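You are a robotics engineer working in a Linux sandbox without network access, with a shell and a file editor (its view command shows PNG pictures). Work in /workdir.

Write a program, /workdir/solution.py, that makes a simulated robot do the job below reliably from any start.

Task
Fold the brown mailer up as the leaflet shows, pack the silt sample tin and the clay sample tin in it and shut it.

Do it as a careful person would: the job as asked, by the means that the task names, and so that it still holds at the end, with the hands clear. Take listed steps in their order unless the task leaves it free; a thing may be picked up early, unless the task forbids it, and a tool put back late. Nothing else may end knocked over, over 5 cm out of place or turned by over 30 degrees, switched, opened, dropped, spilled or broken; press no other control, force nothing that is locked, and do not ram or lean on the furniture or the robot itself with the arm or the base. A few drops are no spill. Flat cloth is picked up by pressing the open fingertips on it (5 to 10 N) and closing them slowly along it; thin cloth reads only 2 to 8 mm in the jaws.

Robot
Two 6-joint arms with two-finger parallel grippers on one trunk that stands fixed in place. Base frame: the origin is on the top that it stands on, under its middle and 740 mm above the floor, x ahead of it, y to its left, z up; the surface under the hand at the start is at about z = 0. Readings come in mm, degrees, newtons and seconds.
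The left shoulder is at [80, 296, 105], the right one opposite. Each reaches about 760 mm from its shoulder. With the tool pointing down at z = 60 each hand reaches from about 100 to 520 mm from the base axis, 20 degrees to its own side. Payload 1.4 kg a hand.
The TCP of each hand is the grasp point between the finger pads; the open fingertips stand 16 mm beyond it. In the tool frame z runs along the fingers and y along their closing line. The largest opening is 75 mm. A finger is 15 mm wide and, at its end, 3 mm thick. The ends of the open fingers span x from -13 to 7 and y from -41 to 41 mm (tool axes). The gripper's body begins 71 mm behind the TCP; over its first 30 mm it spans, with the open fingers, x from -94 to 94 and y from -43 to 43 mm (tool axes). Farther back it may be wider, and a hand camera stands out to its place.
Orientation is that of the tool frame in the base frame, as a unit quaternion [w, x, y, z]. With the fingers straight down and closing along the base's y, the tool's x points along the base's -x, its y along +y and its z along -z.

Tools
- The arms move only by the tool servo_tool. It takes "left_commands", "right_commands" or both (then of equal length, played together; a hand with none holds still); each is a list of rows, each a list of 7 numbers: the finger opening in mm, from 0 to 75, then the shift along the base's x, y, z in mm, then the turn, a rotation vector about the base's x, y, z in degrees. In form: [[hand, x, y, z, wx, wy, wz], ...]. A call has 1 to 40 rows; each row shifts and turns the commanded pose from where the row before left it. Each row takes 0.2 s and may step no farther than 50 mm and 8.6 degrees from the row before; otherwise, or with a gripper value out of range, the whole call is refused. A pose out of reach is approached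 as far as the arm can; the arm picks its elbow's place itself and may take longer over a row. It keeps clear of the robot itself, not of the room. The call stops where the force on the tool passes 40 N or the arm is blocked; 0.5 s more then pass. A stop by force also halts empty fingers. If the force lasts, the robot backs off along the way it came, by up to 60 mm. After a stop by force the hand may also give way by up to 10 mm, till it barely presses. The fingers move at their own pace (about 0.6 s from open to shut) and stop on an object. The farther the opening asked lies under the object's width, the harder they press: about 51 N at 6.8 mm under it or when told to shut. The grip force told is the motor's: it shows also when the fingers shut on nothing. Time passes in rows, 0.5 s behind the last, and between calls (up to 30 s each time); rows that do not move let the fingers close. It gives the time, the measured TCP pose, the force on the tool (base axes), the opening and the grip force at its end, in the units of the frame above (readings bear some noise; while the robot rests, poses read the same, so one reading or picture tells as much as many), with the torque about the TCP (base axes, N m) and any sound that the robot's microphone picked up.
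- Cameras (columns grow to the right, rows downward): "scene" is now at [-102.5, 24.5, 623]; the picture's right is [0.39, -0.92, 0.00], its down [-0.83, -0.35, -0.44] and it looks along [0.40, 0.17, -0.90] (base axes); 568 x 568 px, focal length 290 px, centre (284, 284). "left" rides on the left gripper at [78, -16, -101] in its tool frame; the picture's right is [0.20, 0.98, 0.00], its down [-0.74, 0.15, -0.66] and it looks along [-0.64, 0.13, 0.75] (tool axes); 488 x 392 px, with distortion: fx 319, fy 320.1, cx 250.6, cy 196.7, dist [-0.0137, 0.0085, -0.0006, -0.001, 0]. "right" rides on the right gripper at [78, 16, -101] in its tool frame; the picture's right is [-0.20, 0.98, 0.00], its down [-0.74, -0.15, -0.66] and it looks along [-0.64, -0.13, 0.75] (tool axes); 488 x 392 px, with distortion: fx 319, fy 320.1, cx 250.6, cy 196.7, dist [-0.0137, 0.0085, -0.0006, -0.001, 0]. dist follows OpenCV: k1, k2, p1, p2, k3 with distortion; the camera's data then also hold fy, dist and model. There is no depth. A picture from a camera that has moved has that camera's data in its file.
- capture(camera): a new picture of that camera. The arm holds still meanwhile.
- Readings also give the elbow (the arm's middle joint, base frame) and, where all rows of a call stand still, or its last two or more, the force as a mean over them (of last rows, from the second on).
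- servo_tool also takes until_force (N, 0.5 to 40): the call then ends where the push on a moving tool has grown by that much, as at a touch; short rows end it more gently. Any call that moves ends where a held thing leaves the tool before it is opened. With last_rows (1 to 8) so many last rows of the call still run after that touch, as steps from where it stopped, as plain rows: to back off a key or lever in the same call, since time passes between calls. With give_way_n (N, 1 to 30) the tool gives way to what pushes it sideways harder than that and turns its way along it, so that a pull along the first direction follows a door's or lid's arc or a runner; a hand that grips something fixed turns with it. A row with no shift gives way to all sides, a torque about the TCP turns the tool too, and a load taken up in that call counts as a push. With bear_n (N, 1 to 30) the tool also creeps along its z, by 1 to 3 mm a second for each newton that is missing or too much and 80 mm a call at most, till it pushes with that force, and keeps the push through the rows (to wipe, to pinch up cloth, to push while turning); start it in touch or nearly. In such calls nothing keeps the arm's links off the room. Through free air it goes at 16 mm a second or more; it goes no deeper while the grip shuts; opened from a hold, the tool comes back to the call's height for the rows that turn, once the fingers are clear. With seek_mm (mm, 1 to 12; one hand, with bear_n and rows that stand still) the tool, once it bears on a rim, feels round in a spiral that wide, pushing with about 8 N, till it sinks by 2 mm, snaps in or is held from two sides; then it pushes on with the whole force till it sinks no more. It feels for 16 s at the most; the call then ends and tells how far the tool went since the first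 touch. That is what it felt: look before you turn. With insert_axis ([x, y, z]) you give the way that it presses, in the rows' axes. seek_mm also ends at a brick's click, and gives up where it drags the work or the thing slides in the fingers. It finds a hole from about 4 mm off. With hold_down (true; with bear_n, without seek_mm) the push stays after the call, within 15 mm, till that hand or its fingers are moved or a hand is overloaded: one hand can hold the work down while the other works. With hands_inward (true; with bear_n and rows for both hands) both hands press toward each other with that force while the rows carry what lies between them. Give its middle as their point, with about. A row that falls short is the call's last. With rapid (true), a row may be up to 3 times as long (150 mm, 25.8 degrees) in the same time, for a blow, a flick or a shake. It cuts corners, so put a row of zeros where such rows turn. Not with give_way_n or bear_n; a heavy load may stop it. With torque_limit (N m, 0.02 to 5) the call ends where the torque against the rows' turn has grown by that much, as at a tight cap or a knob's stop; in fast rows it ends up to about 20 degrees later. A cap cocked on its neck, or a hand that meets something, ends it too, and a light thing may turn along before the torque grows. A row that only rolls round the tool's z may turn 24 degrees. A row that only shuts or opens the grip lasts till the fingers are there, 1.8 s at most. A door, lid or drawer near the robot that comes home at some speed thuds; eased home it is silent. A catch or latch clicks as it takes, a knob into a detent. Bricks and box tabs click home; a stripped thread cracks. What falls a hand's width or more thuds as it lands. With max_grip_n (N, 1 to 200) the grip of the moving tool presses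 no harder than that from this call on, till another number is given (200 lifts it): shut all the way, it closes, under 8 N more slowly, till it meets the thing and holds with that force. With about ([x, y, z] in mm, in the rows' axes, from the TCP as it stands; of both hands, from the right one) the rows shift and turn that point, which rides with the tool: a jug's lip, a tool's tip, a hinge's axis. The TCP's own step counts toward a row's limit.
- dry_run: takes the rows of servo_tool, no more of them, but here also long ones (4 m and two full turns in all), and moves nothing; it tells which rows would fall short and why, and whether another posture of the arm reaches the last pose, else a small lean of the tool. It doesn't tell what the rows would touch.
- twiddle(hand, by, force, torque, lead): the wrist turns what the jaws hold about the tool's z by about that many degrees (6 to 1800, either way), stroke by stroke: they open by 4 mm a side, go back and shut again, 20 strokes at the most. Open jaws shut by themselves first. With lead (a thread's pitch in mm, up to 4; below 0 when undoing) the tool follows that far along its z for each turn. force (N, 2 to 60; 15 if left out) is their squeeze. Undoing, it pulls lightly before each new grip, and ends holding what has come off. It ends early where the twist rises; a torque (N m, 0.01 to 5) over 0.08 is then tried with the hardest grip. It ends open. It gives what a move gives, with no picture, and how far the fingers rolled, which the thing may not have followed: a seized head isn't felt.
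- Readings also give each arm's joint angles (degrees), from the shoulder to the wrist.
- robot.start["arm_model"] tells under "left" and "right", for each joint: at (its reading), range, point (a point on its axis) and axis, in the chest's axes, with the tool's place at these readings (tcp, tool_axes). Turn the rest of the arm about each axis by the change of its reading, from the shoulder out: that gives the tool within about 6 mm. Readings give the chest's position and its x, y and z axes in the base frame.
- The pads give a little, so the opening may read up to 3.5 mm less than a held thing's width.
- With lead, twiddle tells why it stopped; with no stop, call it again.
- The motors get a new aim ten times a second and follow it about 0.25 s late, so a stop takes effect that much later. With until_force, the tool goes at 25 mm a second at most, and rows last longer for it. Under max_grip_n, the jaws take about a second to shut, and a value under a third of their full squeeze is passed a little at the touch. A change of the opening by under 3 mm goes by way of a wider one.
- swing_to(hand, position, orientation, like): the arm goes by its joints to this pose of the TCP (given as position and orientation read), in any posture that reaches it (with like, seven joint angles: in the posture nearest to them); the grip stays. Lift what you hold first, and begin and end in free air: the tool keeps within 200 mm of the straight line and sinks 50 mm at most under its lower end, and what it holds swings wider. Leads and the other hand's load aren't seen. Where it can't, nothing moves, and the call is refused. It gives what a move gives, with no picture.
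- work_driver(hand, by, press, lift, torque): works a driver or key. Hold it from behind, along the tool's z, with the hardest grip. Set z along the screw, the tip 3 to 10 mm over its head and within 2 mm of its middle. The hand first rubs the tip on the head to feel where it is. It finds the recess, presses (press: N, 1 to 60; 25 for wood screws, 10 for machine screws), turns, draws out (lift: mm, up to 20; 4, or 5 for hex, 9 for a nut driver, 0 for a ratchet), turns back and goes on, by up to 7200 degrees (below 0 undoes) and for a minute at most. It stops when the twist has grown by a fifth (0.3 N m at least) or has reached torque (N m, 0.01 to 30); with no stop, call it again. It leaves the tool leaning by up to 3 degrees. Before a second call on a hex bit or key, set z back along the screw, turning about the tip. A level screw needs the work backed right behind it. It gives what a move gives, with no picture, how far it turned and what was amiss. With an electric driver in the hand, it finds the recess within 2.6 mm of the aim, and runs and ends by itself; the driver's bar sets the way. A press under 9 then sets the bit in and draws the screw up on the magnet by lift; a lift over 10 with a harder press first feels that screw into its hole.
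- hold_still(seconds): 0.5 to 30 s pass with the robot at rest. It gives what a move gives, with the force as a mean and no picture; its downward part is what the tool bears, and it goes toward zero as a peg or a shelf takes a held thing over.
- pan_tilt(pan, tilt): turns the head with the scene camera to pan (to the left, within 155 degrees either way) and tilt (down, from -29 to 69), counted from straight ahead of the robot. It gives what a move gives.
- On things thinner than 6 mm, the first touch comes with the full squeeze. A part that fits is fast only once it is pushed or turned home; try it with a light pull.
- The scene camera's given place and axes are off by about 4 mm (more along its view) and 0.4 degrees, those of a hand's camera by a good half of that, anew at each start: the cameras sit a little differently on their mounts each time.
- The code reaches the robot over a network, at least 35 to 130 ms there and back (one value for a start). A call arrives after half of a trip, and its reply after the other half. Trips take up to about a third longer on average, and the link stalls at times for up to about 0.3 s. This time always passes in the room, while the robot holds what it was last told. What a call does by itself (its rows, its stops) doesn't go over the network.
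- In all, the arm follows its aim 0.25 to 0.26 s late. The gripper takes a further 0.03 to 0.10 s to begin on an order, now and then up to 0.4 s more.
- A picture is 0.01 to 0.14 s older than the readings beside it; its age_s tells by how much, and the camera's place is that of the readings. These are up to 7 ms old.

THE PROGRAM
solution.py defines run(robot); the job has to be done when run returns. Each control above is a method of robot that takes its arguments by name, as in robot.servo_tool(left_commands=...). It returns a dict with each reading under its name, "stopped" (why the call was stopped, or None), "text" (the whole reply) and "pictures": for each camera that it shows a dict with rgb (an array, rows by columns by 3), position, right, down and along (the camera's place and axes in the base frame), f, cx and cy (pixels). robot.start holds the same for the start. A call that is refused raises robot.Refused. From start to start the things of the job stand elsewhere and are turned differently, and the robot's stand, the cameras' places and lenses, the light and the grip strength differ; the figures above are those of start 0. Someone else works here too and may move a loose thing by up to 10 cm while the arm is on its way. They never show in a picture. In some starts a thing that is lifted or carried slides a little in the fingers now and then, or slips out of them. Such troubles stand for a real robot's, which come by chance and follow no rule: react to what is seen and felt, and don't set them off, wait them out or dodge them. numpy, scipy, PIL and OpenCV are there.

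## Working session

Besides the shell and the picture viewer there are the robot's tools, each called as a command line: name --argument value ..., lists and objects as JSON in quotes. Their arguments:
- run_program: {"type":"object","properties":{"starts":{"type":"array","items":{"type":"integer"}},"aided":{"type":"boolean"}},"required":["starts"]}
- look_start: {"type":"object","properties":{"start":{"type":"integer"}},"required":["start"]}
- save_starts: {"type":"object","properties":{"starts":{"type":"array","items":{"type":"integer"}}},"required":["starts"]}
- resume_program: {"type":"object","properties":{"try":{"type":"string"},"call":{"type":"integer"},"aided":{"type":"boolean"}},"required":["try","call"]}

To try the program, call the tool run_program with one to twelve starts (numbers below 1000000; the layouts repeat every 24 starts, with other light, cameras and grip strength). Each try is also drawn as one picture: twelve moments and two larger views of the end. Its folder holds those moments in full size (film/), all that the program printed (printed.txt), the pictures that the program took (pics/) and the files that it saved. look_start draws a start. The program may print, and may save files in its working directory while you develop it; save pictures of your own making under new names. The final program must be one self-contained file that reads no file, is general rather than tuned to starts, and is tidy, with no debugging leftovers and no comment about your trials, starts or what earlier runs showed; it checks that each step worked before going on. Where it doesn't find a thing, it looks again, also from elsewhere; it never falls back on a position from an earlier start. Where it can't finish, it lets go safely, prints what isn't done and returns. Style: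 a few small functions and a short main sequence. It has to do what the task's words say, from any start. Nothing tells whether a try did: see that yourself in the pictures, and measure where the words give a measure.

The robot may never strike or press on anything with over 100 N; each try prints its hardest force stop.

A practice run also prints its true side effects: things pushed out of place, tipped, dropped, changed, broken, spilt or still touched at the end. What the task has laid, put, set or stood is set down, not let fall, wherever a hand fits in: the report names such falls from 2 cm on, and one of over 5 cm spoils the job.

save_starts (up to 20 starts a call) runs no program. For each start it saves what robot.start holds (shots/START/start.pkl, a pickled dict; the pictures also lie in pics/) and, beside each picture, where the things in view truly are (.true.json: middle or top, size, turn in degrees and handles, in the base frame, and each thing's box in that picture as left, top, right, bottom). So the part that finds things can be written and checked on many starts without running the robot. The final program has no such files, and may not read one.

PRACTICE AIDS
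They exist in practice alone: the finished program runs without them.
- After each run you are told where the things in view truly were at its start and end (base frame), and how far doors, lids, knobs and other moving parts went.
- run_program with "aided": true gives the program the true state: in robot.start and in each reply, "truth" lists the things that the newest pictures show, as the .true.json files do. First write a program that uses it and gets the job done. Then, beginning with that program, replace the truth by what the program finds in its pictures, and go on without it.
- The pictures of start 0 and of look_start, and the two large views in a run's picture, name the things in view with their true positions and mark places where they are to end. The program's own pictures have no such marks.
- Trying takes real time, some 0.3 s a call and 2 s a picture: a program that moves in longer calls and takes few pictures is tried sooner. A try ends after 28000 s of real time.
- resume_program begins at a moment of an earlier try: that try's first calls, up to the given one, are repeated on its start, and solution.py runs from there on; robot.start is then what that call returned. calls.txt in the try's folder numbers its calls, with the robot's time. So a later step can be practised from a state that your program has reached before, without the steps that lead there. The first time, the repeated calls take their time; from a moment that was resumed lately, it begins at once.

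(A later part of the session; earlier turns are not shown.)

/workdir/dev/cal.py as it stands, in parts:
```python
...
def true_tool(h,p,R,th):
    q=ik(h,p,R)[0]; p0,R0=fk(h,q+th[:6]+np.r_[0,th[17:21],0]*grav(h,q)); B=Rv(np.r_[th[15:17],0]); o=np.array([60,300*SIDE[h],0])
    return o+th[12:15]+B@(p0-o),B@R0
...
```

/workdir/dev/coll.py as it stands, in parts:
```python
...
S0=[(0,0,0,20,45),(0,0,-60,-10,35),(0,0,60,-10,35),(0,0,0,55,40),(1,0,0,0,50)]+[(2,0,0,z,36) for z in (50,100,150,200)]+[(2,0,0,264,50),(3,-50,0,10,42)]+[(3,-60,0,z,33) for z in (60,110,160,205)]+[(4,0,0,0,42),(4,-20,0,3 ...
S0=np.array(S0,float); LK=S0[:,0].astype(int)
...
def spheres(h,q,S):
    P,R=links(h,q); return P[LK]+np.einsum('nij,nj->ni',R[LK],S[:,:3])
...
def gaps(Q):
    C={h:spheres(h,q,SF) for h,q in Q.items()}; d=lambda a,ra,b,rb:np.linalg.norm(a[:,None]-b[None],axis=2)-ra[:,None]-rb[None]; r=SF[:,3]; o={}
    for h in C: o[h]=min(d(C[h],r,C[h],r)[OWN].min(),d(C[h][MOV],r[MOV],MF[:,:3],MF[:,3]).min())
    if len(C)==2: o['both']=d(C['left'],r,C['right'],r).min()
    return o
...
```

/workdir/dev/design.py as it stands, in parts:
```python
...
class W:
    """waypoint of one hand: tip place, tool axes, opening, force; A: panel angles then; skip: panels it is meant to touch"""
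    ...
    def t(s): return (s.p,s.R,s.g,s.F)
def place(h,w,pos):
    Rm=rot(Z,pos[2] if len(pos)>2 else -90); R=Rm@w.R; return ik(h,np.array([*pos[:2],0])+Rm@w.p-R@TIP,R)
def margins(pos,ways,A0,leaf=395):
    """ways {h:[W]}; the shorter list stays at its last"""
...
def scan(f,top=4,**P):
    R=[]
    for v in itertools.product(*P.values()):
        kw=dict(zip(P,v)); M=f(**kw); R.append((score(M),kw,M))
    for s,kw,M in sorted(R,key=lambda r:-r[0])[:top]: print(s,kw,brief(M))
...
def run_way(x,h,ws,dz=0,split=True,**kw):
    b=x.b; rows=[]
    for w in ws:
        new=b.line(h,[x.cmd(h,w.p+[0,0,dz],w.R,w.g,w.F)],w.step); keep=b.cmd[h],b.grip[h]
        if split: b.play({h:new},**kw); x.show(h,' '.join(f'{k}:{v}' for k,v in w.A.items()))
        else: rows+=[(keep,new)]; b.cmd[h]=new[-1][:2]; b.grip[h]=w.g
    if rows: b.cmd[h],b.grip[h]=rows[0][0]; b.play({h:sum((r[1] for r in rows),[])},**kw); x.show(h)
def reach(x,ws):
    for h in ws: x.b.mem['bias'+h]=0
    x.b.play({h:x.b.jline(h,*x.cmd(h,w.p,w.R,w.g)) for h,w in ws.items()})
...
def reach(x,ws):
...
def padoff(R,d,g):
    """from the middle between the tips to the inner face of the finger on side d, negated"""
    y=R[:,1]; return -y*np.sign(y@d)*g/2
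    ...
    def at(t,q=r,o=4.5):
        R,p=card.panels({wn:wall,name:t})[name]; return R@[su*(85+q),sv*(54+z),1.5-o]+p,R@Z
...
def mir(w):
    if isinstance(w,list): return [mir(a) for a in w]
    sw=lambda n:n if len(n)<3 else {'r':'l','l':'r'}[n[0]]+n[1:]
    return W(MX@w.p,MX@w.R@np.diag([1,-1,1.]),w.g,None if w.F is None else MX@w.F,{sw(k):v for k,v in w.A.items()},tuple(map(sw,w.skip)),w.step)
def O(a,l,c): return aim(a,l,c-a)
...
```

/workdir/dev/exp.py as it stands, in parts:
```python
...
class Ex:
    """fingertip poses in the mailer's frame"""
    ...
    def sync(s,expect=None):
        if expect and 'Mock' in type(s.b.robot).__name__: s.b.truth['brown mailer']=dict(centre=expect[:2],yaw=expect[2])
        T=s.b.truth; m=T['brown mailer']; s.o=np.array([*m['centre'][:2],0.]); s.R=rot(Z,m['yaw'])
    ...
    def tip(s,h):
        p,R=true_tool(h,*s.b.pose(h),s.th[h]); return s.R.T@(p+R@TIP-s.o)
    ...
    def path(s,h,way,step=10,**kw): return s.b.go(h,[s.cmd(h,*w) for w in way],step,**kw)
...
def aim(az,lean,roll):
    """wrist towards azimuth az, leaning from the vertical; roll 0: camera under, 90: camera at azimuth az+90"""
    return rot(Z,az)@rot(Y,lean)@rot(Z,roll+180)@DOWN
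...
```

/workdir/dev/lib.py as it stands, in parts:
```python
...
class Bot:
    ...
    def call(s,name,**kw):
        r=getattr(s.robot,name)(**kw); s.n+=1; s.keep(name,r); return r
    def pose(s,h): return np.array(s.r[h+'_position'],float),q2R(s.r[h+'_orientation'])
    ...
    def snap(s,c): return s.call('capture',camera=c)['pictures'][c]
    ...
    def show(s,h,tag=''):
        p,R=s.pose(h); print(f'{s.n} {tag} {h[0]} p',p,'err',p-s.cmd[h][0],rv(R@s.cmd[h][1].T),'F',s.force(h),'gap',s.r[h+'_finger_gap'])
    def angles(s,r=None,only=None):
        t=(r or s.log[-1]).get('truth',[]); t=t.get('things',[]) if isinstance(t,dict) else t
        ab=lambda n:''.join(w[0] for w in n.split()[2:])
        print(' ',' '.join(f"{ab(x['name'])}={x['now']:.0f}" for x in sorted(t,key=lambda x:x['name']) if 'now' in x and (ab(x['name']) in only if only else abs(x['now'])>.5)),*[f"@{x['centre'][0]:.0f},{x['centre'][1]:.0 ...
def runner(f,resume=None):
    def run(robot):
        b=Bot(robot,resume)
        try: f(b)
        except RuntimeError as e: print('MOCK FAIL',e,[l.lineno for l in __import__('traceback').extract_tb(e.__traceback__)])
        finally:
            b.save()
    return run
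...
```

resume_program --try "049_start18" --call 218 --aided true

```text
start 18: the program ran to its end; ended at 549 s after 15 calls; force stops 0; side effects: mailer front is still touched; picture: runs/050_start18/film.png
truly, at the start (base frame, mm): brown mailer middle [149.0, 2.0, 2.0], turned -61.0 degrees; silt sample tin middle [273.0, 283.0, 12.0], turned -64.0 degrees; brown mailer inside top [152.0, 4.0, 3.0], turned -61.0 degrees; clay sample tin middle [274.0, -199.0, 12.0], turned -17.0 degrees; brown mailer tuck flap middle [357.0, 117.0, 2.0], turned to -0.0 degrees (shut 90.0, open 0.0); brown mailer left lid wing middle [244.0, 165.0, 2.0], turned to 0.0 degrees (shut 90.0, open 0.0); brown mailer right inner wall middle [234.0, -153.0, 2.0], turned to 0.0 degrees (shut 90.0, open 0.0); brown mailer lid middle [290.0, 80.0, 2.0], turned to -0.0 degrees (shut 90.0, open 0.0); brown mailer right wall top middle [220.0, -126.0, 2.0], turned to 0.0 degrees (shut 90.0, open 0.0); mailer leaflet middle [522.0, 22.0, 133.0], turned -93.0 degrees; brown mailer right back ear middle [271.0, -54.0, 2.0], turned to 0.0 degrees (shut 90.0, open 0.0); brown mailer right outer wall middle [205.0, -99.0, 2.0], turned to -0.0 degrees (shut 90.0, open 0.0); brown mailer left back ear middle [167.0, 136.0, 2.0], turned to 0.0 degrees (shut 90.0, open 0.0); brown mailer right lid wing middle [338.0, -5.0, 2.0], turned to 0.0 degrees (shut 90.0, open 0.0); brown mailer back wall middle [220.0, 42.0, 2.0], turned to -0.0 degrees (shut 90.0, open 0.0); brown mailer right front ear middle [131.0, -131.0, 2.0], turned to -0.0 degrees (shut 90.0, open 0.0)
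truly, at the end (base frame, mm): brown mailer middle [232.0, -26.0, 2.0], turned -61.0 degrees; silt sample tin middle [273.0, 283.0, 12.0], turned -64.0 degrees; clay sample tin middle [334.0, -427.0, 12.0], turned -80.0 degrees; brown mailer left front ear middle [132.0, 43.0, 28.0], turned to 0.0 degrees (shut 90.0, open 0.0); brown mailer front wall middle [185.0, -52.0, 29.0], turned to 91.1 degrees (shut 90.0, open 0.0); brown mailer right inner wall middle [319.0, -180.0, 2.0], turned to -0.4 degrees (shut 90.0, open 0.0); brown mailer right wall top middle [304.0, -153.0, 2.0], turned to -0.5 degrees (shut 90.0, open 0.0); brown mailer left outer wall middle [175.0, 75.0, 2.0], turned to 0.3 degrees (shut 90.0, open 0.0); brown mailer left wall top middle [160.0, 102.0, 2.0], turned to -0.8 degrees (shut 90.0, open 0.0); brown mailer right outer wall middle [289.0, -127.0, 2.0], turned to 0.6 degrees (shut 90.0, open 0.0); brown mailer left back ear middle [230.0, 98.0, 27.0], turned to -1.0 degrees (shut 90.0, open 0.0); brown mailer back wall middle [283.0, 4.0, 29.0], turned to 78.7 degrees (shut 90.0, open 0.0); brown mailer right back ear middle [307.0, -86.0, 32.0], turned to 79.0 degrees (shut 90.0, open 0.0); brown mailer right front ear middle [248.0, -115.0, 27.0], turned to 88.7 degrees (shut 90.0, open 0.0); brown mailer left inner wall middle [145.0, 129.0, 2.0], turned to 0.8 degrees (shut 90.0, open 0.0); brown mailer left lid wing middle [243.0, 91.0, 109.0], turned to 21.8 degrees (shut 90.0, open 0.0)
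truly, parts that move: brown mailer tuck flap turns from 90 (shut) to 0 (open) degrees: -0 at the start, -0 to -0 on the way, -0 at the end; brown mailer left lid wing turns from 90 (shut) to 0 (open) degrees: 0 at the start, 0 to 21.8 on the way, 21.8 at the end; brown mailer right inner wall turns from 90 (shut) to 0 (open) degrees: 0 at the start, -0.4 to 7.7 on the way, -0.4 at the end; brown mailer lid turns from 90 (shut) to 0 (open) degrees: -0 at the start, -0 to 1.5 on the way, 0.7 at the end; brown mailer right wall top turns from 90 (shut) to 0 (open) degrees: 0 at the start, -0.5 to 8.3 on the way, -0.5 at the end; brown mailer right back ear turns from 90 (shut) to 0 (open) degrees: 0 at the start, 0 to 79.3 on the way, 79 at the end; brown mailer right outer wall turns from 90 (shut) to 0 (open) degrees: -0 at the start, -0.1 to 6.5 on the way, 0.6 at the end; brown mailer left back ear turns from 90 (shut) to 0 (open) degrees: 0 at the start, -1.1 to 0 on the way, -1 at the end
224 land 1.3 r [210.1  -3.3   0.8] F [ 1.2 -0.2 -7.8]  bw=79 fw=91 rbe=79 rfe=89 riw=0 row=0 rwt=-0 @231,-26,2 -61 t0
225  r [205.   -3.5   1.3] F [-6.4  0.6 -0.5]  bw=79 fw=91 rbe=79 rfe=89 riw=0 row=0 rwt=-0 @231,-26,2 -61 t0
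226 row:8 r [198.8  -2.6  15.9] F [-4.2  1.6  6. ]  bw=79 fw=91 rbe=79 rfe=89 riw=4 row=3 rwt=4 @232,-26,2 -61 t0
227 row:16 r [195.5  -2.   30.4] F [-4.5  1.6  7.2]  bw=79 fw=91 rbe=79 rfe=89 riw=8 row=6 rwt=8 @232,-26,2 -61 t0
228 row:24 r [177.7   0.1  42.8] F [0.2 1.1 8.4]  bw=79 fw=91 rbe=79 rfe=89 riw=-0 row=1 rwt=-0 @232,-26,2 -61 t0
229 row:32 r [169.6  -0.5  56.2] F [1.1 1.4 7.7]  bw=79 fw=91 rbe=79 rfe=89 riw=-0 row=1 rwt=-0 @232,-26,2 -61 t0
230 row:40 r [160.1   1.9  68.6] F [1.2 0.8 5. ]  bw=79 fw=91 rbe=79 rfe=89 riw=-0 row=1 rwt=-0 @232,-26,2 -61 t0
231 row:48 r [150.    3.1  77.7] F [0.5 0.9 8. ]  bw=79 fw=91 rbe=79 rfe=89 riw=-0 row=1 rwt=-0 @232,-26,2 -61 t0
232  r [220.5  -1.7  43.3] F [0.7 1.1 6.3]  bw=79 fw=91 rbe=79 rfe=89 riw=-0 row=1 rwt=-0 @232,-26,2 -61 t0
```

```bash
cd /workdir; cat >> dev/design.py <<'E'
def rollway(v=-10,l=38,l0=10,s0=35,s1=20,g=42):
    """right side: from under the raised edge up, over and down between the jaws"""
    k=('row','rwt','riw'); A=lambda o,t:{k[0]:o,k[1]:t/2,k[2]:t/2}
    def w(u,z,side,lean,F,a,gg=g,mid=False,skip=k,step=6):
        R=rot(Y,side)@aim(-90,lean,0); return W(np.array([u,v,z])+(0 if mid else padoff(R,-X,gg)),R,gg,F,a,skip,step)
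    return [w(235,50,s0,l0,None,A(0,0),skip=()),w(230,8,s0,l0,None,A(0,0),skip=(),step=12),w(188,6,s0,l0,None,A(14,0)),
      w(172,22,s0,l0,[-2,0,0],A(28,5)),w(150,48,s0,(l0+l)/2,[-2,0,0],A(45,10)),w(122,72,(s0+s1)/2,l,[-2,0,0],A(66,10)),w(94,88,s1,l,[-2,0,0],A(88,10)),
      w(74,86,s1/2,l,[-2,0,0],A(90,35)),w(63,74,0,l,[-2,0,-1],A(90,65))]+[w(84,z,0,l,[0,0,-f],A(90,t),gg,True,k+('rfe','rbe'),4) for z,gg,f,t in((52,g,3,105),(34,g,3,135),(24,g*.6,2,160),(20,0,0,180))]
def tilt(x,h,p,R,dz,a,N=0):
    Q=rot(Y,-a if h=='left' else a); x.path(h,[(p+Z*dz,Q@R,0,-Z*N)],8)
E
cat > /tmp/s.py <<'E'
import sys; sys.path.insert(0,'/workdir/dev')
from design import *
A={'bw':80,'rlw':27,'llw':22,'fw':90,'tf':14,'rfe':85,'rbe':85}
hold=[W([-50,-54,28],O(180,30,180),3,skip=('fw',))]
def g(l0,s0,s1): 
    M=margins((231,-26,-61),{'right':rollway(l0=l0,s0=s0,s1=s1)[2:9],'left':hold},A,425); return M
scan(g,top=6,l0=(0,12,25),s0=(25,35),s1=(10,20))
E
python3 /tmp/s.py | sed "s/'//g"
```

```text
12 {l0: 12, s0: 25, s1: 10} cr=(6,0,table,[6,-28,-10]) leaf=(16,0) cl=(11,6,lfe,[6,-2,-28])
12 {l0: 12, s0: 25, s1: 20} cr=(6,0,table,[6,-28,-10]) leaf=(16,0) cl=(11,6,lfe,[6,-2,-28])
6 {l0: 25, s0: 25, s1: 10} cr=(3,0,table,[6,-28,-10]) cl=(11,6,lfe,[6,-2,-28])
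6 {l0: 25, s0: 25, s1: 20} cr=(3,0,table,[6,-28,-10]) cl=(11,6,lfe,[6,-2,-28])
-8 {l0: 12, s0: 35, s1: 10} cr=(-4,0,table,[6,-28,-10]) leaf=(-5,0) cl=(11,6,lfe,[6,-2,-28])
-8 {l0: 12, s0: 35, s1: 20} cr=(-4,0,table,[6,-28,-10]) leaf=(-5,0) cl=(11,6,lfe,[6,-2,-28])
```

```bash
cd /workdir; cat >> dev/design.py <<'E'
def rollway(v=-10,l=38,l0=12,s0=32,s1=15,g=42):
    """right side: from under the raised edge up, over and down between the jaws"""
    k=('row','rwt','riw'); A=lambda o,t:{k[0]:o,k[1]:t/2,k[2]:t/2}
    def w(u,z,side,lean,F,a,gg=0,mid=False,skip=k,step=6):
        R=rot(Y,side)@aim(-90,lean,0); return W(np.array([u,v,z])+(0 if mid else padoff(R,-X,gg)),R,gg,F,a,skip,step)
    return [w(235,50,s0,l0,None,A(0,0),skip=()),w(230,8,s0,l0,None,A(0,0),skip=(),step=12),w(188,6,s0,l0,None,A(14,0)),
      w(172,22,s0,l0,[-2,0,0],A(28,5)),w(150,48,s0,(l0+l)/2,[-2,0,0],A(45,10)),w(122,72,(s0+s1)/2,l,[-2,0,0],A(66,10),g/3),w(94,88,s1,l,[-2,0,0],A(88,10),g*2/3),
      w(74,86,s1/2,l,[-2,0,0],A(90,35),g),w(63,74,0,l,[-2,0,-1],A(90,65),g)]+[w(84,z,0,l,[0,0,-f],A(90,t),gg,True,k+('rfe','rbe'),4) for z,gg,f,t in((52,g,3,105),(34,g,3,135),(24,g*.6,2,160),(20,0,0,180))]
E
cat > solution.py <<'E'
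import sys; sys.path.insert(0,'/workdir/dev')
from design import *
def main(b):
    x=Ex(b); h='right'; x.only=['fw','bw','rfe','rbe','row','rwt','riw']
    ws=rollway(); reach(x,{h:ws[0]}); run_way(x,h,ws[1:2]); p=x.tip('left'); R=O(180,30,180)
    tilt(x,'left',p,R,30,8); x.show('left'); b.snap('scene'); run_way(x,h,ws[2:3]); tilt(x,'left',p,R,0,0,15); x.show('left'); x.sync()
    for w in ws[3:]: run_way(x,h,[w]); b.snap('scene')
    x.path(h,[ws[-1].t()]*4); x.show(h); print(b.r['right_finger_gap']); b.snap('right')
run=runner(main,('050_start18',233))
E
python3 dev/mock.py 050_start18 233
```

```text
 
mock time 25 calls 261
```

resume_program --try "050_start18" --call 233 --aided true

```text
start 18: the program ran to its end; ended at 576 s after 28 calls; force stops 0; side effects: mailer front is still touched; mailer right front ear is still touched; picture: runs/051_start18/film.png
truly, at the start (base frame, mm): brown mailer middle [149.0, 2.0, 2.0], turned -61.0 degrees; silt sample tin middle [273.0, 283.0, 12.0], turned -64.0 degrees; brown mailer inside top [152.0, 4.0, 3.0], turned -61.0 degrees; clay sample tin middle [274.0, -199.0, 12.0], turned -17.0 degrees; brown mailer tuck flap middle [357.0, 117.0, 2.0], turned to -0.0 degrees (shut 90.0, open 0.0); brown mailer left lid wing middle [244.0, 165.0, 2.0], turned to 0.0 degrees (shut 90.0, open 0.0); brown mailer right inner wall middle [234.0, -153.0, 2.0], turned to 0.0 degrees (shut 90.0, open 0.0); brown mailer lid middle [290.0, 80.0, 2.0], turned to -0.0 degrees (shut 90.0, open 0.0); brown mailer right wall top middle [220.0, -126.0, 2.0], turned to 0.0 degrees (shut 90.0, open 0.0); mailer leaflet middle [522.0, 22.0, 133.0], turned -93.0 degrees; brown mailer right back ear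 middle [271.0, -54.0, 2.0], turned to 0.0 degrees (shut 90.0, open 0.0); brown mailer right outer wall middle [205.0, -99.0, 2.0], turned to -0.0 degrees (shut 90.0, open 0.0); brown mailer left back ear middle [167.0, 136.0, 2.0], turned to 0.0 degrees (shut 90.0, open 0.0); brown mailer right lid wing middle [338.0, -5.0, 2.0], turned to 0.0 degrees (shut 90.0, open 0.0); brown mailer back wall middle [220.0, 42.0, 2.0], turned to -0.0 degrees (shut 90.0, open 0.0); brown mailer right front ear middle [131.0, -131.0, 2.0], turned to -0.0 degrees (shut 90.0, open 0.0)
truly, at the end (base frame, mm): brown mailer middle [232.0, -8.0, 2.0], turned -58.0 degrees; brown mailer inside top [235.0, -6.0, 3.0], turned -58.0 degrees; brown mailer right front ear middle [251.0, -97.0, 28.0], turned to 88.7 degrees (shut 90.0, open 0.0); brown mailer right outer wall middle [293.0, -106.0, 5.0], turned to 7.1 degrees (shut 90.0, open 0.0); brown mailer left front ear middle [128.0, 55.0, 28.0], turned to 0.0 degrees (shut 90.0, open 0.0); brown mailer front wall middle [186.0, -37.0, 29.0], turned to 88.9 degrees (shut 90.0, open 0.0); brown mailer right back ear middle [310.0, -64.0, 32.0], turned to 79.0 degrees (shut 90.0, open 0.0); brown mailer right wall top middle [310.0, -132.0, 9.0], turned to 0.2 degrees (shut 90.0, open 0.0); brown mailer right inner wall middle [320.0, -149.0, 30.0], turned to 44.0 degrees (shut 90.0, open 0.0); brown mailer left outer wall middle [170.0, 90.0, 2.0], turned to 0.8 degrees (shut 90.0, open 0.0); brown mailer left wall top middle [154.0, 116.0, 3.0], turned to 1.0 degrees (shut 90.0, open 0.0); brown mailer right lid wing middle [339.0, -53.0, 110.0], turned to 26.7 degrees (shut 90.0, open 0.0); brown mailer back wall middle [282.0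, 24.0, 29.0], turned to 77.9 degrees (shut 90.0, open 0.0); brown mailer left inner wall middle [138.0, 142.0, 4.0], turned to 0.8 degrees (shut 90.0, open 0.0); brown mailer lid middle [296.0, 32.0, 107.0], turned to 0.6 degrees (shut 90.0, open 0.0); brown mailer tuck flap middle [303.0, 36.0, 182.0], turned to 16.0 degrees (shut 90.0, open 0.0)
truly, parts that move: brown mailer tuck flap turns from 90 (shut) to 0 (open) degrees: -0 at the start, -0 to 16.1 on the way, 16 at the end; brown mailer left lid wing turns from 90 (shut) to 0 (open) degrees: 0 at the start, 0 to 21.8 on the way, 21.8 at the end; brown mailer right inner wall turns from 90 (shut) to 0 (open) degrees: 0 at the start, -0.4 to 85.2 on the way, 44 at the end; brown mailer lid turns from 90 (shut) to 0 (open) degrees: -0 at the start, -0 to 0.7 on the way, 0.6 at the end; brown mailer right wall top turns from 90 (shut) to 0 (open) degrees: 0 at the start, -0.5 to 13.1 on the way, 0.2 at the end; brown mailer right back ear turns from 90 (shut) to 0 (open) degrees: 0 at the start, 0 to 79.1 on the way, 79 at the end; brown mailer right outer wall turns from 90 (shut) to 0 (open) degrees: -0 at the start, -0.2 to 24 on the way, 7.1 at the end; brown mailer left back ear turns from 90 (shut) to 0 (open) degrees: 0 at the start, 0 to 0 on the way, 0 at the end
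235 row:0 rwt:0.0 riw:0.0 r [233.2 -15.5   7.3] F [0.6 1.4 0.6]  bw=79 fw=91 rbe=79 rfe=89 riw=-0 row=1 rwt=-0 @232,-26,2 -61 t0
236  l [-54.3 -50.7  58.5] F [ 2.6  0.  -2.2]  bw=78 fw=80 rbe=79 rfe=89 riw=-0 row=1 rwt=-0 @233,-22,22 -60 t12
238 row:14 rwt:0.0 riw:0.0 r [190.8 -15.8   3.8] F [2.  1.4 3.5]  bw=78 fw=79 rbe=79 rfe=89 riw=-0 row=1 rwt=-0 @233,-23,23 -60 t12
239  l [-63.4 -47.8  27.3] F [  4.7  -0.7 -22.3]  bw=78 fw=89 rbe=79 rfe=89 riw=1 row=1 rwt=1 @230,-12,2 -61 t0
240 row:28 rwt:2.5 riw:2.5 r [199.4 -11.5   7.9] F [-9.7  1.7  8.4]  bw=78 fw=89 rbe=79 rfe=89 riw=1 row=2 rwt=2 @231,-9,2 -59 t0
242 row:45 rwt:5.0 riw:5.0 r [188.3  -8.2  34.3] F [-18.    3.7  -3.3]  bw=78 fw=89 rbe=79 rfe=89 riw=24 row=-0 rwt=12 @232,-7,2 -58 t0
244 row:66 rwt:5.0 riw:5.0 r [128.  -14.3  69.1] F [ -4.    6.8 -12.5]  bw=78 fw=89 rbe=79 rfe=89 riw=82 row=23 rwt=13 @231,-6,2 -57 t0
246 row:88 rwt:5.0 riw:5.0 r [106.4 -14.8  82.9] F [-0.2  3.4 -6.4]  bw=78 fw=89 rbe=79 rfe=89 riw=81 row=24 rwt=10 @231,-6,2 -57 t0
248 row:90 rwt:17.5 riw:17.5 r [ 93.9 -15.2  83. ] F [-0.3  5.8 -9.2]  bw=78 fw=89 rbe=79 rfe=89 riw=85 row=24 rwt=10 @231,-7,2 -57 t0
250 row:90 rwt:32.5 riw:32.5 r [ 80.3 -17.1  72.8] F [ 2.   6.  -9.4]  bw=78 fw=89 rbe=79 rfe=89 riw=44 row=7 rwt=0 @231,-7,2 -58 t0
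252 row:90 rwt:52.5 riw:52.5 r [ 85.7 -22.3  46.6] F [ 2.5  4.9 -7.9]  bw=78 fw=89 rbe=79 rfe=89 riw=44 row=7 rwt=0 @231,-7,2 -58 t0
254 row:90 rwt:67.5 riw:67.5 r [ 84.2 -20.4  29.5] F [ 2.5  4.2 -7.6]  bw=78 fw=89 rbe=79 rfe=89 riw=44 row=7 rwt=0 @231,-7,2 -58 t0
256 row:90 rwt:80.0 riw:80.0 r [ 83.1 -14.7  23.3] F [  2.4   4.9 -10.1]  bw=78 fw=89 rbe=79 rfe=89 riw=44 row=7 rwt=0 @232,-8,2 -58 t0
258 row:90 rwt:90.0 riw:90.0 r [ 84.1 -13.3  22.6] F [  1.4  11.4 -19.7]  bw=78 fw=89 rbe=79 rfe=89 riw=44 row=7 rwt=0 @232,-8,2 -58 t0
260  r [ 84.2 -13.3  22.7] F [  1.4  11.8 -20.3]  bw=78 fw=89 rbe=79 rfe=89 riw=44 row=7 rwt=0 @232,-8,2 -58 t0
2.2
```

```bash
cd /workdir; python3 dev/mont.py -r 051 -c 3 -s 1.9 -k "(200,130,420,330)" -i 0,1,2,3,5,9
```

```text
/workdir/runs/051_start18 6
```

View /tmp/m.png

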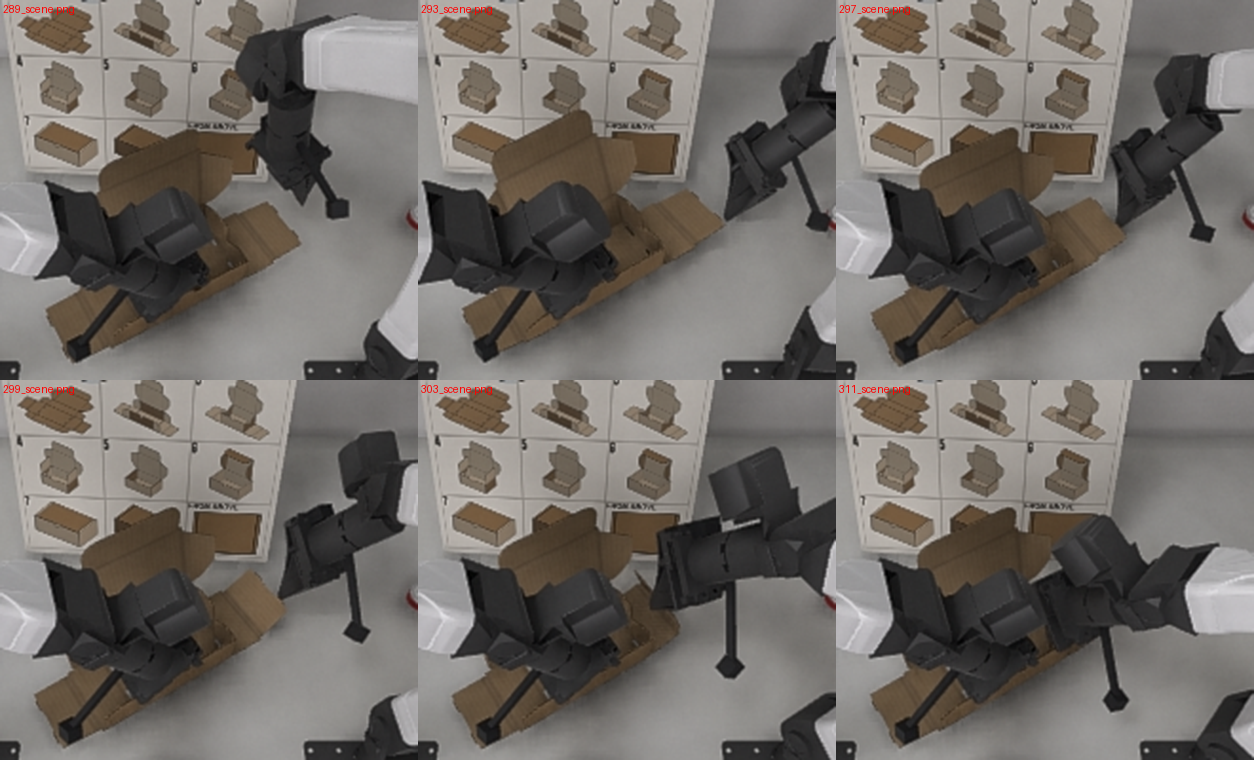

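```bash
cd /workdir; cat > /tmp/s.py <<'E'
import sys; sys.path.insert(0,'/workdir/dev')
from design import *
for pos in ((231,-26,-61),(230,0,-60),(200,0,-60),(190,0,-85)):
  for l in (30,45):
    o=[]
    for a in (0,40,50,60,70):
        Q=rot(Y,a); c=np.array([88,0,0]); w=W(c+Q@(np.array([-50,-54,28])-c),Q@O(180,l,180)); q,m=place('left',w,pos)
        C=coll.spheres('left',q,coll.S0[:,1:]); up=(coll.LK>=2)&(coll.LK<6); P=((C[up]-[*pos[:2],0])@rot(Z,pos[2])-c)@Q+c
        D=card.sdf(P,{'bw':80,'fw':90,'rlw':27,'llw':22,'tf':14}); d=min((v-coll.S0[up,4]).min() for v in D.values())
        o.append(f'{a}: j{m:.0f} s{coll.gaps({"left":q})["left"]:.0f} arm{d:.0f}')
    print(pos,l,*o)
E
python3 /tmp/s.py
```

```text
(231, -26, -61) 30 0: j45 s80 arm87 40: j-16 s42 arm39 50: j-36 s15 arm-36 60: j-78 s17 arm-15 70: j-118 s25 arm-26
(231, -26, -61) 45 0: j29 s64 arm78 40: j10 s117 arm78 50: j-21 s30 arm-4 60: j-46 s16 arm14 70: j-89 s14 arm-20
(230, 0, -60) 30 0: j41 s66 arm87 40: j-8 s61 arm59 50: j-35 s15 arm-46 60: j-58 s18 arm-17 70: j-97 s26 arm-18
(230, 0, -60) 45 0: j25 s41 arm78 40: j13 s125 arm78 50: j-9 s59 arm46 60: j-32 s15 arm-7 70: j-70 s14 arm-6
(200, 0, -60) 30 0: j39 s54 arm87 40: j-6 s72 arm60 50: j-35 s20 arm-36 60: j-49 s23 arm-28 70: j-86 s30 arm-29
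(200, 0, -60) 45 0: j24 s41 arm78 40: j13 s103 arm78 50: j-7 s71 arm56 60: j-32 s20 arm-19 70: j-60 s19 arm-13
(190, 0, -85) 30 0: j34 s36 arm87 40: j-2 s71 arm68 50: j-24 s12 arm10 60: j-42 s11 arm-21 70: j-66 s21 arm-6
(190, 0, -85) 45 0: j19 s8 arm78 40: j15 s103 arm78 50: j-2 s71 arm78 60: j-34 s3 arm-21 70: j-42 s6 arm-3
```

```bash
cd /workdir; cat >> dev/design.py <<'E'
def grab(x,h,u=-35,l=30,z=28,off=8):
    R=O(180,l,180); p=np.array([u,-54,z*1.]); w=[W(p+[-55*np.tan(np.radians(l))*.4,-off,55],R,56),W(p+[0,-off,0],R,56,step=12),W(p+[0,-2,0],R,0)]
    if h=='right': w=mir(w)
    reach(x,{h:w[0]}); x.path(h,[a.t() for a in w[1:]]+[w[-1].t()]*4,12); x.show(h,f"gap {x.b.r[h+'_finger_gap']}"); return w[-1].p+[0,2,0],w[-1].R
def carry(x,h,p,R,goal,N=15):
    Rg=x.R.T@rot(Z,goal[2]); og=x.R.T@(np.array([*goal[:2],0])-x.o)
    x.path(h,[(og+Rg@p+Z*2,Rg@R,0)],12); x.path(h,[(og+Rg@p,Rg@R,0,-Z*N)],12); x.b.snap('scene'); x.sync(goal); x.show(h)
def let_go(x,h,g=40):
    p=x.tip(h); R=x.R.T@true_tool(h,*x.b.pose(h),x.th[h])[1]; x.path(h,[(p,R,x.b.grip[h])]+[(p,R,g)]*3+[(p-R[:,2]*30+Z*40,R,g)],15)
def tumble(x,h,p,R,a,N=5):
    s=1 if h=='right' else -1; c=np.array([88.3*s,0,0]); at=lambda t:(c+rot(Y,s*t)@(p-c),rot(Y,s*t)@R,0,-Z*N)
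    for t in (a/3,a*2/3,a): x.path(h,[at(t-a*2/9),at(t-a/9),at(t)],8); x.show(h,f'roll {t:.0f}')
    x.b.snap('scene'); x.b.call('hold_still',seconds=5); x.path(h,[at(t) for t in np.linspace(a,0,8)],8); x.show(h)
E
cat > solution.py <<'E'
import sys; sys.path.insert(0,'/workdir/dev')
from design import *
def main(b):
    x=Ex(b); h='right'; x.only=['fw','bw','rfe','rbe','row','rwt','riw']
    let_go(x,'left'); reach(x,{'left':W([-170,-30,90],O(180,10,180),56)}); b.snap('scene'); x.sync()
    p,R=grab(x,h,-25,0); carry(x,h,p,R,(225,0,-62),5); tumble(x,h,p,R,62); let_go(x,h)
    ws=rollway(); reach(x,{h:ws[0]}); b.snap('scene'); x.sync(); p,R=grab(x,'left',-40,30); x.path('left',[(p,R,0,-Z*15)]); b.snap('scene'); b.angles()
run=runner(main,('050_start18',233))
E
python3 dev/mock.py 050_start18 233
```

```text
  MOCK call 237 {'both': (-36.9, 12)}
  MOCK call 238 {'both': (-30.0, 0)}
  MOCK call 239 {'both': (-38.6, 2)}
  MOCK call 240 {'both': (-38.2, 0)}
  MOCK call 242 {'both': (-25.7, 0)}
  MOCK call 247 {'both': (-38.2, 14)}
  MOCK call 248 {'both': (-51.3, 8)}
  MOCK call 249 {'both': (-28.0, 0)} 
mock time 32 calls 254
```

```bash
cd /workdir; sed -i "s/reach(x,{'left':W(\[-170,-30,90\],O(180,10,180),56)})/reach(x,{'left':[20,0,80,70,90,0]})/" solution.py; python3 dev/mock.py 050_start18 233
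```

```text
 
mock time 34 calls 254
```

resume_program --try "050_start18" --call 233 --aided true

```text
start 18: the program ran to its end; ended at 593 s after 21 calls; force stops 0; side effects: mailer front is still touched; picture: runs/052_start18/film.png
truly, at the start (base frame, mm): brown mailer middle [149.0, 2.0, 2.0], turned -61.0 degrees; silt sample tin middle [273.0, 283.0, 12.0], turned -64.0 degrees; brown mailer inside top [152.0, 4.0, 3.0], turned -61.0 degrees; clay sample tin middle [274.0, -199.0, 12.0], turned -17.0 degrees; brown mailer tuck flap middle [357.0, 117.0, 2.0], turned to -0.0 degrees (shut 90.0, open 0.0); brown mailer left lid wing middle [244.0, 165.0, 2.0], turned to 0.0 degrees (shut 90.0, open 0.0); brown mailer right inner wall middle [234.0, -153.0, 2.0], turned to 0.0 degrees (shut 90.0, open 0.0); brown mailer lid middle [290.0, 80.0, 2.0], turned to -0.0 degrees (shut 90.0, open 0.0); brown mailer right wall top middle [220.0, -126.0, 2.0], turned to 0.0 degrees (shut 90.0, open 0.0); mailer leaflet middle [522.0, 22.0, 133.0], turned -93.0 degrees; brown mailer right back ear middle [271.0, -54.0, 2.0], turned to 0.0 degrees (shut 90.0, open 0.0); brown mailer right outer wall middle [205.0, -99.0, 2.0], turned to -0.0 degrees (shut 90.0, open 0.0); brown mailer left back ear middle [167.0, 136.0, 2.0], turned to 0.0 degrees (shut 90.0, open 0.0); brown mailer right lid wing middle [338.0, -5.0, 2.0], turned to 0.0 degrees (shut 90.0, open 0.0); brown mailer back wall middle [220.0, 42.0, 2.0], turned to -0.0 degrees (shut 90.0, open 0.0); brown mailer right front ear middle [131.0, -131.0, 2.0], turned to -0.0 degrees (shut 90.0, open 0.0)
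truly, at the end (base frame, mm): brown mailer middle [214.0, -9.0, 2.0], turned -61.0 degrees; brown mailer inside top [218.0, -7.0, 3.0], turned -61.0 degrees; clay sample tin middle [334.0, -427.0, 12.0], turned -80.0 degrees; brown mailer front wall middle [167.0, -35.0, 29.0], turned to 90.5 degrees (shut 90.0, open 0.0); brown mailer left front ear middle [115.0, 60.0, 28.0], turned to 0.0 degrees (shut 90.0, open 0.0); brown mailer right inner wall middle [293.0, -152.0, 50.0], turned to -0.1 degrees (shut 90.0, open 0.0); brown mailer left outer wall middle [159.0, 93.0, 2.0], turned to 0.2 degrees (shut 90.0, open 0.0); brown mailer right wall top middle [280.0, -130.0, 33.0], turned to 0.1 degrees (shut 90.0, open 0.0); brown mailer left wall top middle [144.0, 120.0, 2.0], turned to -0.8 degrees (shut 90.0, open 0.0); brown mailer back wall middle [267.0, 20.0, 29.0], turned to 76.4 degrees (shut 90.0, open 0.0); brown mailer right front ear middle [229.0, -99.0, 27.0], turned to 88.2 degrees (shut 90.0, open 0.0); brown mailer right outer wall middle [268.0, -107.0, 17.0], turned to 32.6 degrees (shut 90.0, open 0.0); brown mailer left inner wall middle [129.0, 146.0, 2.0], turned to 0.8 degrees (shut 90.0, open 0.0); brown mailer lid middle [284.0, 29.0, 106.0], turned to 0.3 degrees (shut 90.0, open 0.0); brown mailer right back ear middle [290.0, -69.0, 32.0], turned to 78.8 degrees (shut 90.0, open 0.0); brown mailer right lid wing middle [322.0, -58.0, 109.0], turned to 26.7 degrees (shut 90.0, open 0.0)
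truly, parts that move: brown mailer tuck flap turns from 90 (shut) to 0 (open) degrees: -0 at the start, -0 to 16 on the way, 16 at the end; brown mailer left lid wing turns from 90 (shut) to 0 (open) degrees: 0 at the start, 0 to 21.8 on the way, 21.8 at the end; brown mailer right inner wall turns from 90 (shut) to 0 (open) degrees: 0 at the start, -0.4 to 0 on the way, -0.1 at the end; brown mailer lid turns from 90 (shut) to 0 (open) degrees: -0 at the start, -0 to 0.7 on the way, 0.3 at the end; brown mailer right wall top turns from 90 (shut) to 0 (open) degrees: 0 at the start, -0.5 to 0.1 on the way, 0.1 at the end; brown mailer right back ear turns from 90 (shut) to 0 (open) degrees: 0 at the start, 0 to 80.9 on the way, 78.8 at the end; brown mailer right outer wall turns from 90 (shut) to 0 (open) degrees: -0 at the start, -0 to 62.6 on the way, 32.6 at the end; brown mailer left back ear turns from 90 (shut) to 0 (open) degrees: 0 at the start, -1 to 0 on the way, -0.9 at the end
238 gap 2.2 r [ 27.2 -60.6  27.5] F [-1.   1.5  2.8]  bw=78 fw=91 rbe=79 rfe=89 riw=-0 row=0 rwt=-0 @225,-30,2 -61 t0
241  r [ 25.  -53.4  27.1] F [-1.   1.4 -2.4]  bw=77 fw=92 rbe=79 rfe=89 riw=-0 row=0 rwt=-0 @220,-4,2 -62 t0
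242 roll 21 r [ 40.7 -55.2  47. ] F [-0.6 -0.2 -0.1]  bw=77 fw=90 rbe=79 rfe=89 riw=-0 row=20 rwt=0 @221,-10,32 -61 t20
243 roll 41 r [ 60.8 -55.6  61.1] F [ 0.8  0.5 -1.1]  bw=77 fw=91 rbe=79 rfe=88 riw=-0 row=41 rwt=0 @228,-25,60 -61 t41
244 roll 62 r [ 84.5 -56.2  67.6] F [ -8.7  -0.1 -13.4]  bw=77 fw=90 rbe=81 rfe=88 riw=-0 row=62 rwt=0 @240,-48,80 -60 t62
247  r [ 27.2 -57.   27.1] F [-1.7  0.5  0.3]  bw=77 fw=91 rbe=79 riw=-0 row=33 rwt=0 @217,-7,2 -61 t0
252 gap 2.5 l [-40.4 -56.3  29.3] F [ 1.8 -0.7 -4.7]  bw=76 fw=90 rfe=88 riw=-0 row=33 rwt=0 @214,-9,2 -61 t0
  bw=76 fw=90 liw=1 lwt=-1 rbe=79 rfe=88 rlw=27 row=33 @214,-9,2 -61 t0
```

```bash
cd /workdir; cat >> dev/design.py <<'E'
def rollway(v=-10,l=38,l0=15,s0=30,s1=15,g=42):
    """right side: from under the raised edge up, over and down between the jaws"""
    k=('row','rwt','riw'); A=lambda o,t:{k[0]:o,k[1]:t/2,k[2]:t/2}
    def w(u,z,side,lean,F,a,gg=0,mid=False,skip=k,step=6):
        R=rot(Y,side)@aim(-90,lean,0); return W(np.array([u,v,z])+(0 if mid else padoff(R,-X,gg)),R,gg,F,a,skip,step)
    return [w(215,50,s0,l0,None,A(33,0),skip=()),w(195,28,s0,l0,None,A(33,0),skip=(),step=12),w(170,36,s0,l0,None,A(35,0)),
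      w(152,55,s0,(l0+l)/2,[-1,0,0],A(46,5)),w(130,68,s0,l,[-2,0,0],A(60,10)),w(110,76,(s0+s1)/2,l,[-2,0,0],A(75,10),g/3),w(92,82,s1,l,[-2,0,0],A(88,10),g*2/3),
      w(74,82,s1/2,l,[-2,0,0],A(90,35),g),w(63,72,0,l,[-2,0,-1],A(90,65),g)]+[w(84,z,0,l,[0,0,-f],A(90,t),gg,True,k+('rfe','rbe'),4) for z,gg,f,t in((52,g,3,105),(34,g,3,135),(24,g*.6,2,160),(20,0,0,180))]
E
cat > solution.py <<'E'
import sys; sys.path.insert(0,'/workdir/dev')
from design import *
def main(b):
    x=Ex(b); h='right'; x.only=['fw','bw','rfe','rbe','row','rwt','riw']
    ws=rollway(); reach(x,{h:ws[0]}); run_way(x,h,ws[1:3])
    for w in ws[3:]: run_way(x,h,[w]); b.snap('scene')
    x.path(h,[ws[-1].t()]*4); x.show(h); print(b.r['right_finger_gap']); b.snap('right')
run=runner(main,('052_start18',254))
E
python3 dev/mock.py 052_start18 254
```

```text
 
mock time 19 calls 279
```

resume_program --try "052_start18" --call 254 --aided true

```text
start 18: the program ran to its end; ended at 613 s after 25 calls; force stops 0; side effects: mailer front is still touched; mailer right side is still touched; mailer right inner is still touched; picture: runs/053_start18/film.png
truly, at the start (base frame, mm): brown mailer middle [149.0, 2.0, 2.0], turned -61.0 degrees; silt sample tin middle [273.0, 283.0, 12.0], turned -64.0 degrees; brown mailer inside top [152.0, 4.0, 3.0], turned -61.0 degrees; clay sample tin middle [274.0, -199.0, 12.0], turned -17.0 degrees; brown mailer tuck flap middle [357.0, 117.0, 2.0], turned to -0.0 degrees (shut 90.0, open 0.0); brown mailer left lid wing middle [244.0, 165.0, 2.0], turned to 0.0 degrees (shut 90.0, open 0.0); brown mailer right inner wall middle [234.0, -153.0, 2.0], turned to 0.0 degrees (shut 90.0, open 0.0); brown mailer lid middle [290.0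, 80.0, 2.0], turned to -0.0 degrees (shut 90.0, open 0.0); brown mailer right wall top middle [220.0, -126.0, 2.0], turned to 0.0 degrees (shut 90.0, open 0.0); mailer leaflet middle [522.0, 22.0, 133.0], turned -93.0 degrees; brown mailer right back ear middle [271.0, -54.0, 2.0], turned to 0.0 degrees (shut 90.0, open 0.0); brown mailer right outer wall middle [205.0, -99.0, 2.0], turned to -0.0 degrees (shut 90.0, open 0.0); brown mailer left back ear middle [167.0, 136.0, 2.0], turned to 0.0 degrees (shut 90.0, open 0.0); brown mailer right lid wing middle [338.0, -5.0, 2.0], turned to 0.0 degrees (shut 90.0, open 0.0); brown mailer back wall middle [220.0, 42.0, 2.0], turned to -0.0 degrees (shut 90.0, open 0.0); brown mailer right front ear middle [131.0, -131.0, 2.0], turned to -0.0 degrees (shut 90.0, open 0.0)
truly, at the end (base frame, mm): brown mailer middle [215.0, -9.0, 2.0], turned -61.0 degrees; brown mailer inside top [218.0, -7.0, 3.0], turned -61.0 degrees; clay sample tin middle [334.0, -427.0, 12.0], turned -80.0 degrees; brown mailer right front ear middle [229.0, -98.0, 27.0], turned to 89.9 degrees (shut 90.0, open 0.0); brown mailer right inner wall middle [254.0, -81.0, 33.0], turned to 122.3 degrees (shut 90.0, open 0.0); brown mailer right outer wall middle [257.0, -86.0, 29.0], turned to 90.5 degrees (shut 90.0, open 0.0); brown mailer right wall top middle [255.0, -84.0, 58.0], turned to 56.9 degrees (shut 90.0, open 0.0); brown mailer front wall middle [168.0, -35.0, 29.0], turned to 90.7 degrees (shut 90.0, open 0.0); brown mailer right back ear middle [287.0, -66.0, 32.0], turned to 89.9 degrees (shut 90.0, open 0.0); brown mailer left front ear middle [115.0, 60.0, 28.0], turned to 0.0 degrees (shut 90.0, open 0.0); brown mailer left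 outer wall middle [159.0, 93.0, 2.0], turned to 0.2 degrees (shut 90.0, open 0.0); brown mailer right lid wing middle [318.0, -61.0, 110.0], turned to 26.6 degrees (shut 90.0, open 0.0); brown mailer back wall middle [267.0, 19.0, 29.0], turned to 78.8 degrees (shut 90.0, open 0.0); brown mailer left wall top middle [144.0, 120.0, 2.0], turned to -0.8 degrees (shut 90.0, open 0.0); brown mailer lid middle [280.0, 27.0, 107.0], turned to 0.3 degrees (shut 90.0, open 0.0); brown mailer left inner wall middle [129.0, 146.0, 2.0], turned to 0.7 degrees (shut 90.0, open 0.0)
truly, parts that move: brown mailer tuck flap turns from 90 (shut) to 0 (open) degrees: -0 at the start, -0 to 16 on the way, 15.9 at the end; brown mailer left lid wing turns from 90 (shut) to 0 (open) degrees: 0 at the start, 0 to 0 on the way, 0 at the end; brown mailer right inner wall turns from 90 (shut) to 0 (open) degrees: 0 at the start, -0.4 to 122.4 on the way, 122.3 at the end; brown mailer lid turns from 90 (shut) to 0 (open) degrees: -0 at the start, -0 to 0.7 on the way, 0.3 at the end; brown mailer right wall top turns from 90 (shut) to 0 (open) degrees: 0 at the start, -0.5 to 67.3 on the way, 56.9 at the end; brown mailer right back ear turns from 90 (shut) to 0 (open) degrees: 0 at the start, 0 to 95.7 on the way, 89.9 at the end; brown mailer right outer wall turns from 90 (shut) to 0 (open) degrees: -0 at the start, -0 to 90.6 on the way, 90.5 at the end; brown mailer left back ear turns from 90 (shut) to 0 (open) degrees: 0 at the start, 0 to 0 on the way, 0 at the end
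256 row:33 rwt:0.0 riw:0.0 r [198.1 -16.5  26.4] F [1.  1.4 0.7]  bw=76 fw=91 rbe=79 rfe=88 riw=-0 row=33 rwt=0 @214,-9,2 -61 t0
257 row:35 rwt:0.0 riw:0.0 r [172.3 -15.8  34.9] F [ 0.5  0.7 -0.7]  bw=76 fw=91 rbe=79 rfe=88 riw=0 row=36 rwt=1 @214,-9,2 -61 t0
258 row:46 rwt:2.5 riw:2.5 r [154.6 -15.6  53.9] F [-4.3  3.6 -8.7]  bw=76 fw=91 rbe=79 rfe=88 riw=2 row=47 rwt=3 @214,-9,2 -61 t0
260 row:60 rwt:5.0 riw:5.0 r [128.9 -14.8  69.5] F [-10.3  12.7 -21.2]  bw=76 fw=91 rbe=79 rfe=88 riw=6 row=59 rwt=6 @214,-9,2 -61 t0
262 row:75 rwt:5.0 riw:5.0 r [116.7 -14.7  73.3] F [ -5.3   9.3 -16.8]  bw=76 fw=91 rbe=84 rfe=88 riw=4 row=73 rwt=6 @214,-9,2 -61 t0
264 row:88 rwt:5.0 riw:5.0 r [106.4 -15.9  78.1] F [ -2.7   9.4 -16. ]  bw=76 fw=91 rbe=88 rfe=89 riw=4 row=87 rwt=5 @214,-9,2 -61 t0
266 row:90 rwt:17.5 riw:17.5 r [ 98.6 -16.3  78.7] F [ -2.    8.4 -13.6]  bw=76 fw=91 rbe=91 rfe=91 riw=11 row=91 rwt=21 @214,-9,2 -61 t0
268 row:90 rwt:32.5 riw:32.5 r [ 87.2 -15.   71.2] F [-0.6  4.1 -7.9]  bw=76 fw=91 rbe=96 rfe=91 riw=11 row=90 rwt=58 @214,-9,2 -61 t0
270 row:90 rwt:52.5 riw:52.5 r [ 82.6 -11.7  54. ] F [  3.    5.8 -13.4]  bw=77 fw=91 rbe=92 riw=46 row=88 rwt=67 @214,-9,2 -61 t0
272 row:90 rwt:67.5 riw:67.5 r [ 79.3 -12.4  35.4] F [  3.9   6.2 -13.6]  bw=77 fw=91 rbe=89 riw=77 row=88 rwt=62 @214,-9,2 -61 t0
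274 row:90 rwt:80.0 riw:80.0 r [ 79.  -10.5  27.7] F [  3.5   8.8 -17.5]  bw=77 fw=91 rbe=89 riw=99 row=89 rwt=56 @215,-9,2 -61 t0
276 row:90 rwt:90.0 riw:90.0 r [ 85.1 -10.5  25.3] F [  1.2  13.1 -23.8]  bw=78 fw=91 rbe=90 riw=122 row=90 rwt=57 @215,-9,2 -61 t0
278  r [ 85.2 -10.4  25.3] F [  1.1  13.  -23.8]  bw=79 fw=91 rbe=90 riw=122 row=90 rwt=57 @215,-9,2 -61 t0
8.5
```

```bash
cd /workdir; cat >> dev/design.py <<'E'
def rollway(v=-10,l=38,l0=15,s0=30,s1=15,g=42):
    """right side: from under the raised edge up, over and down between the jaws"""
    k=('row','rwt','riw'); A=lambda o,t:{k[0]:o,k[1]:min(t,90),k[2]:max(t-90,0)}
    def w(u,z,side,lean,F,a,gg=0,mid=False,skip=k,step=6):
        R=rot(Y,side)@aim(-90,lean,0); return W(np.array([u,v,z])+(0 if mid else padoff(R,-X,gg)),R,gg,F,a,skip,step)
    return [w(215,50,s0,l0,None,A(33,0),skip=()),w(195,28,s0,l0,None,A(33,0),skip=(),step=12),w(170,36,s0,l0,None,A(35,0)),
      w(152,55,s0,(l0+l)/2,[-1,0,0],A(46,5)),w(130,68,s0,l,[-2,0,0],A(60,10)),w(110,76,(s0+s1)/2,l,[-2,0,0],A(75,10),g/3),w(92,80,s1,l,[-2,0,0],A(88,10),g*2/3),
      w(78,76,s1/2,l,[-2,0,0],A(90,35),g),w(73,66,0,l,[-1,0,-2],A(90,65),g),w(73,56,0,l,[0,0,-6],A(90,100),g),w(68,47,0,l,[0,0,-4],A(90,125),g)]+[w(84,z,0,l,[0,0,-f],A(90,t),gg,True,k+('rfe','rbe'),4) for z,gg,f,t in((36,g*.8,3,145),(26,g*.5,3,160),(20,11,3,175),(18,7,3,180))]
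E
cat > solution.py <<'E'
import sys; sys.path.insert(0,'/workdir/dev')
from design import *
def main(b):
    x=Ex(b); h='right'; x.only=['bw','rfe','rbe','row','rwt','riw']
    ws=rollway(); reach(x,{h:ws[0]}); run_way(x,h,ws[1:7],0,False); run_way(x,h,ws[7:])
    w=ws[-1]; x.path(h,[w.t()]*3); x.show(h); print(b.r['right_finger_gap'],b.r['right_grip_force'])
    for k in range(3): x.path(h,[(w.p-Z*4*(k+1),w.R,7,[0,0,-3])],2); x.show(h)
    x.path(h,[(w.p,w.R,30)]*4); x.show(h)
run=runner(main,('052_start18',254))
E
python3 dev/mock.py 052_start18 254
```

```text
 
mock time 20 calls 269
```

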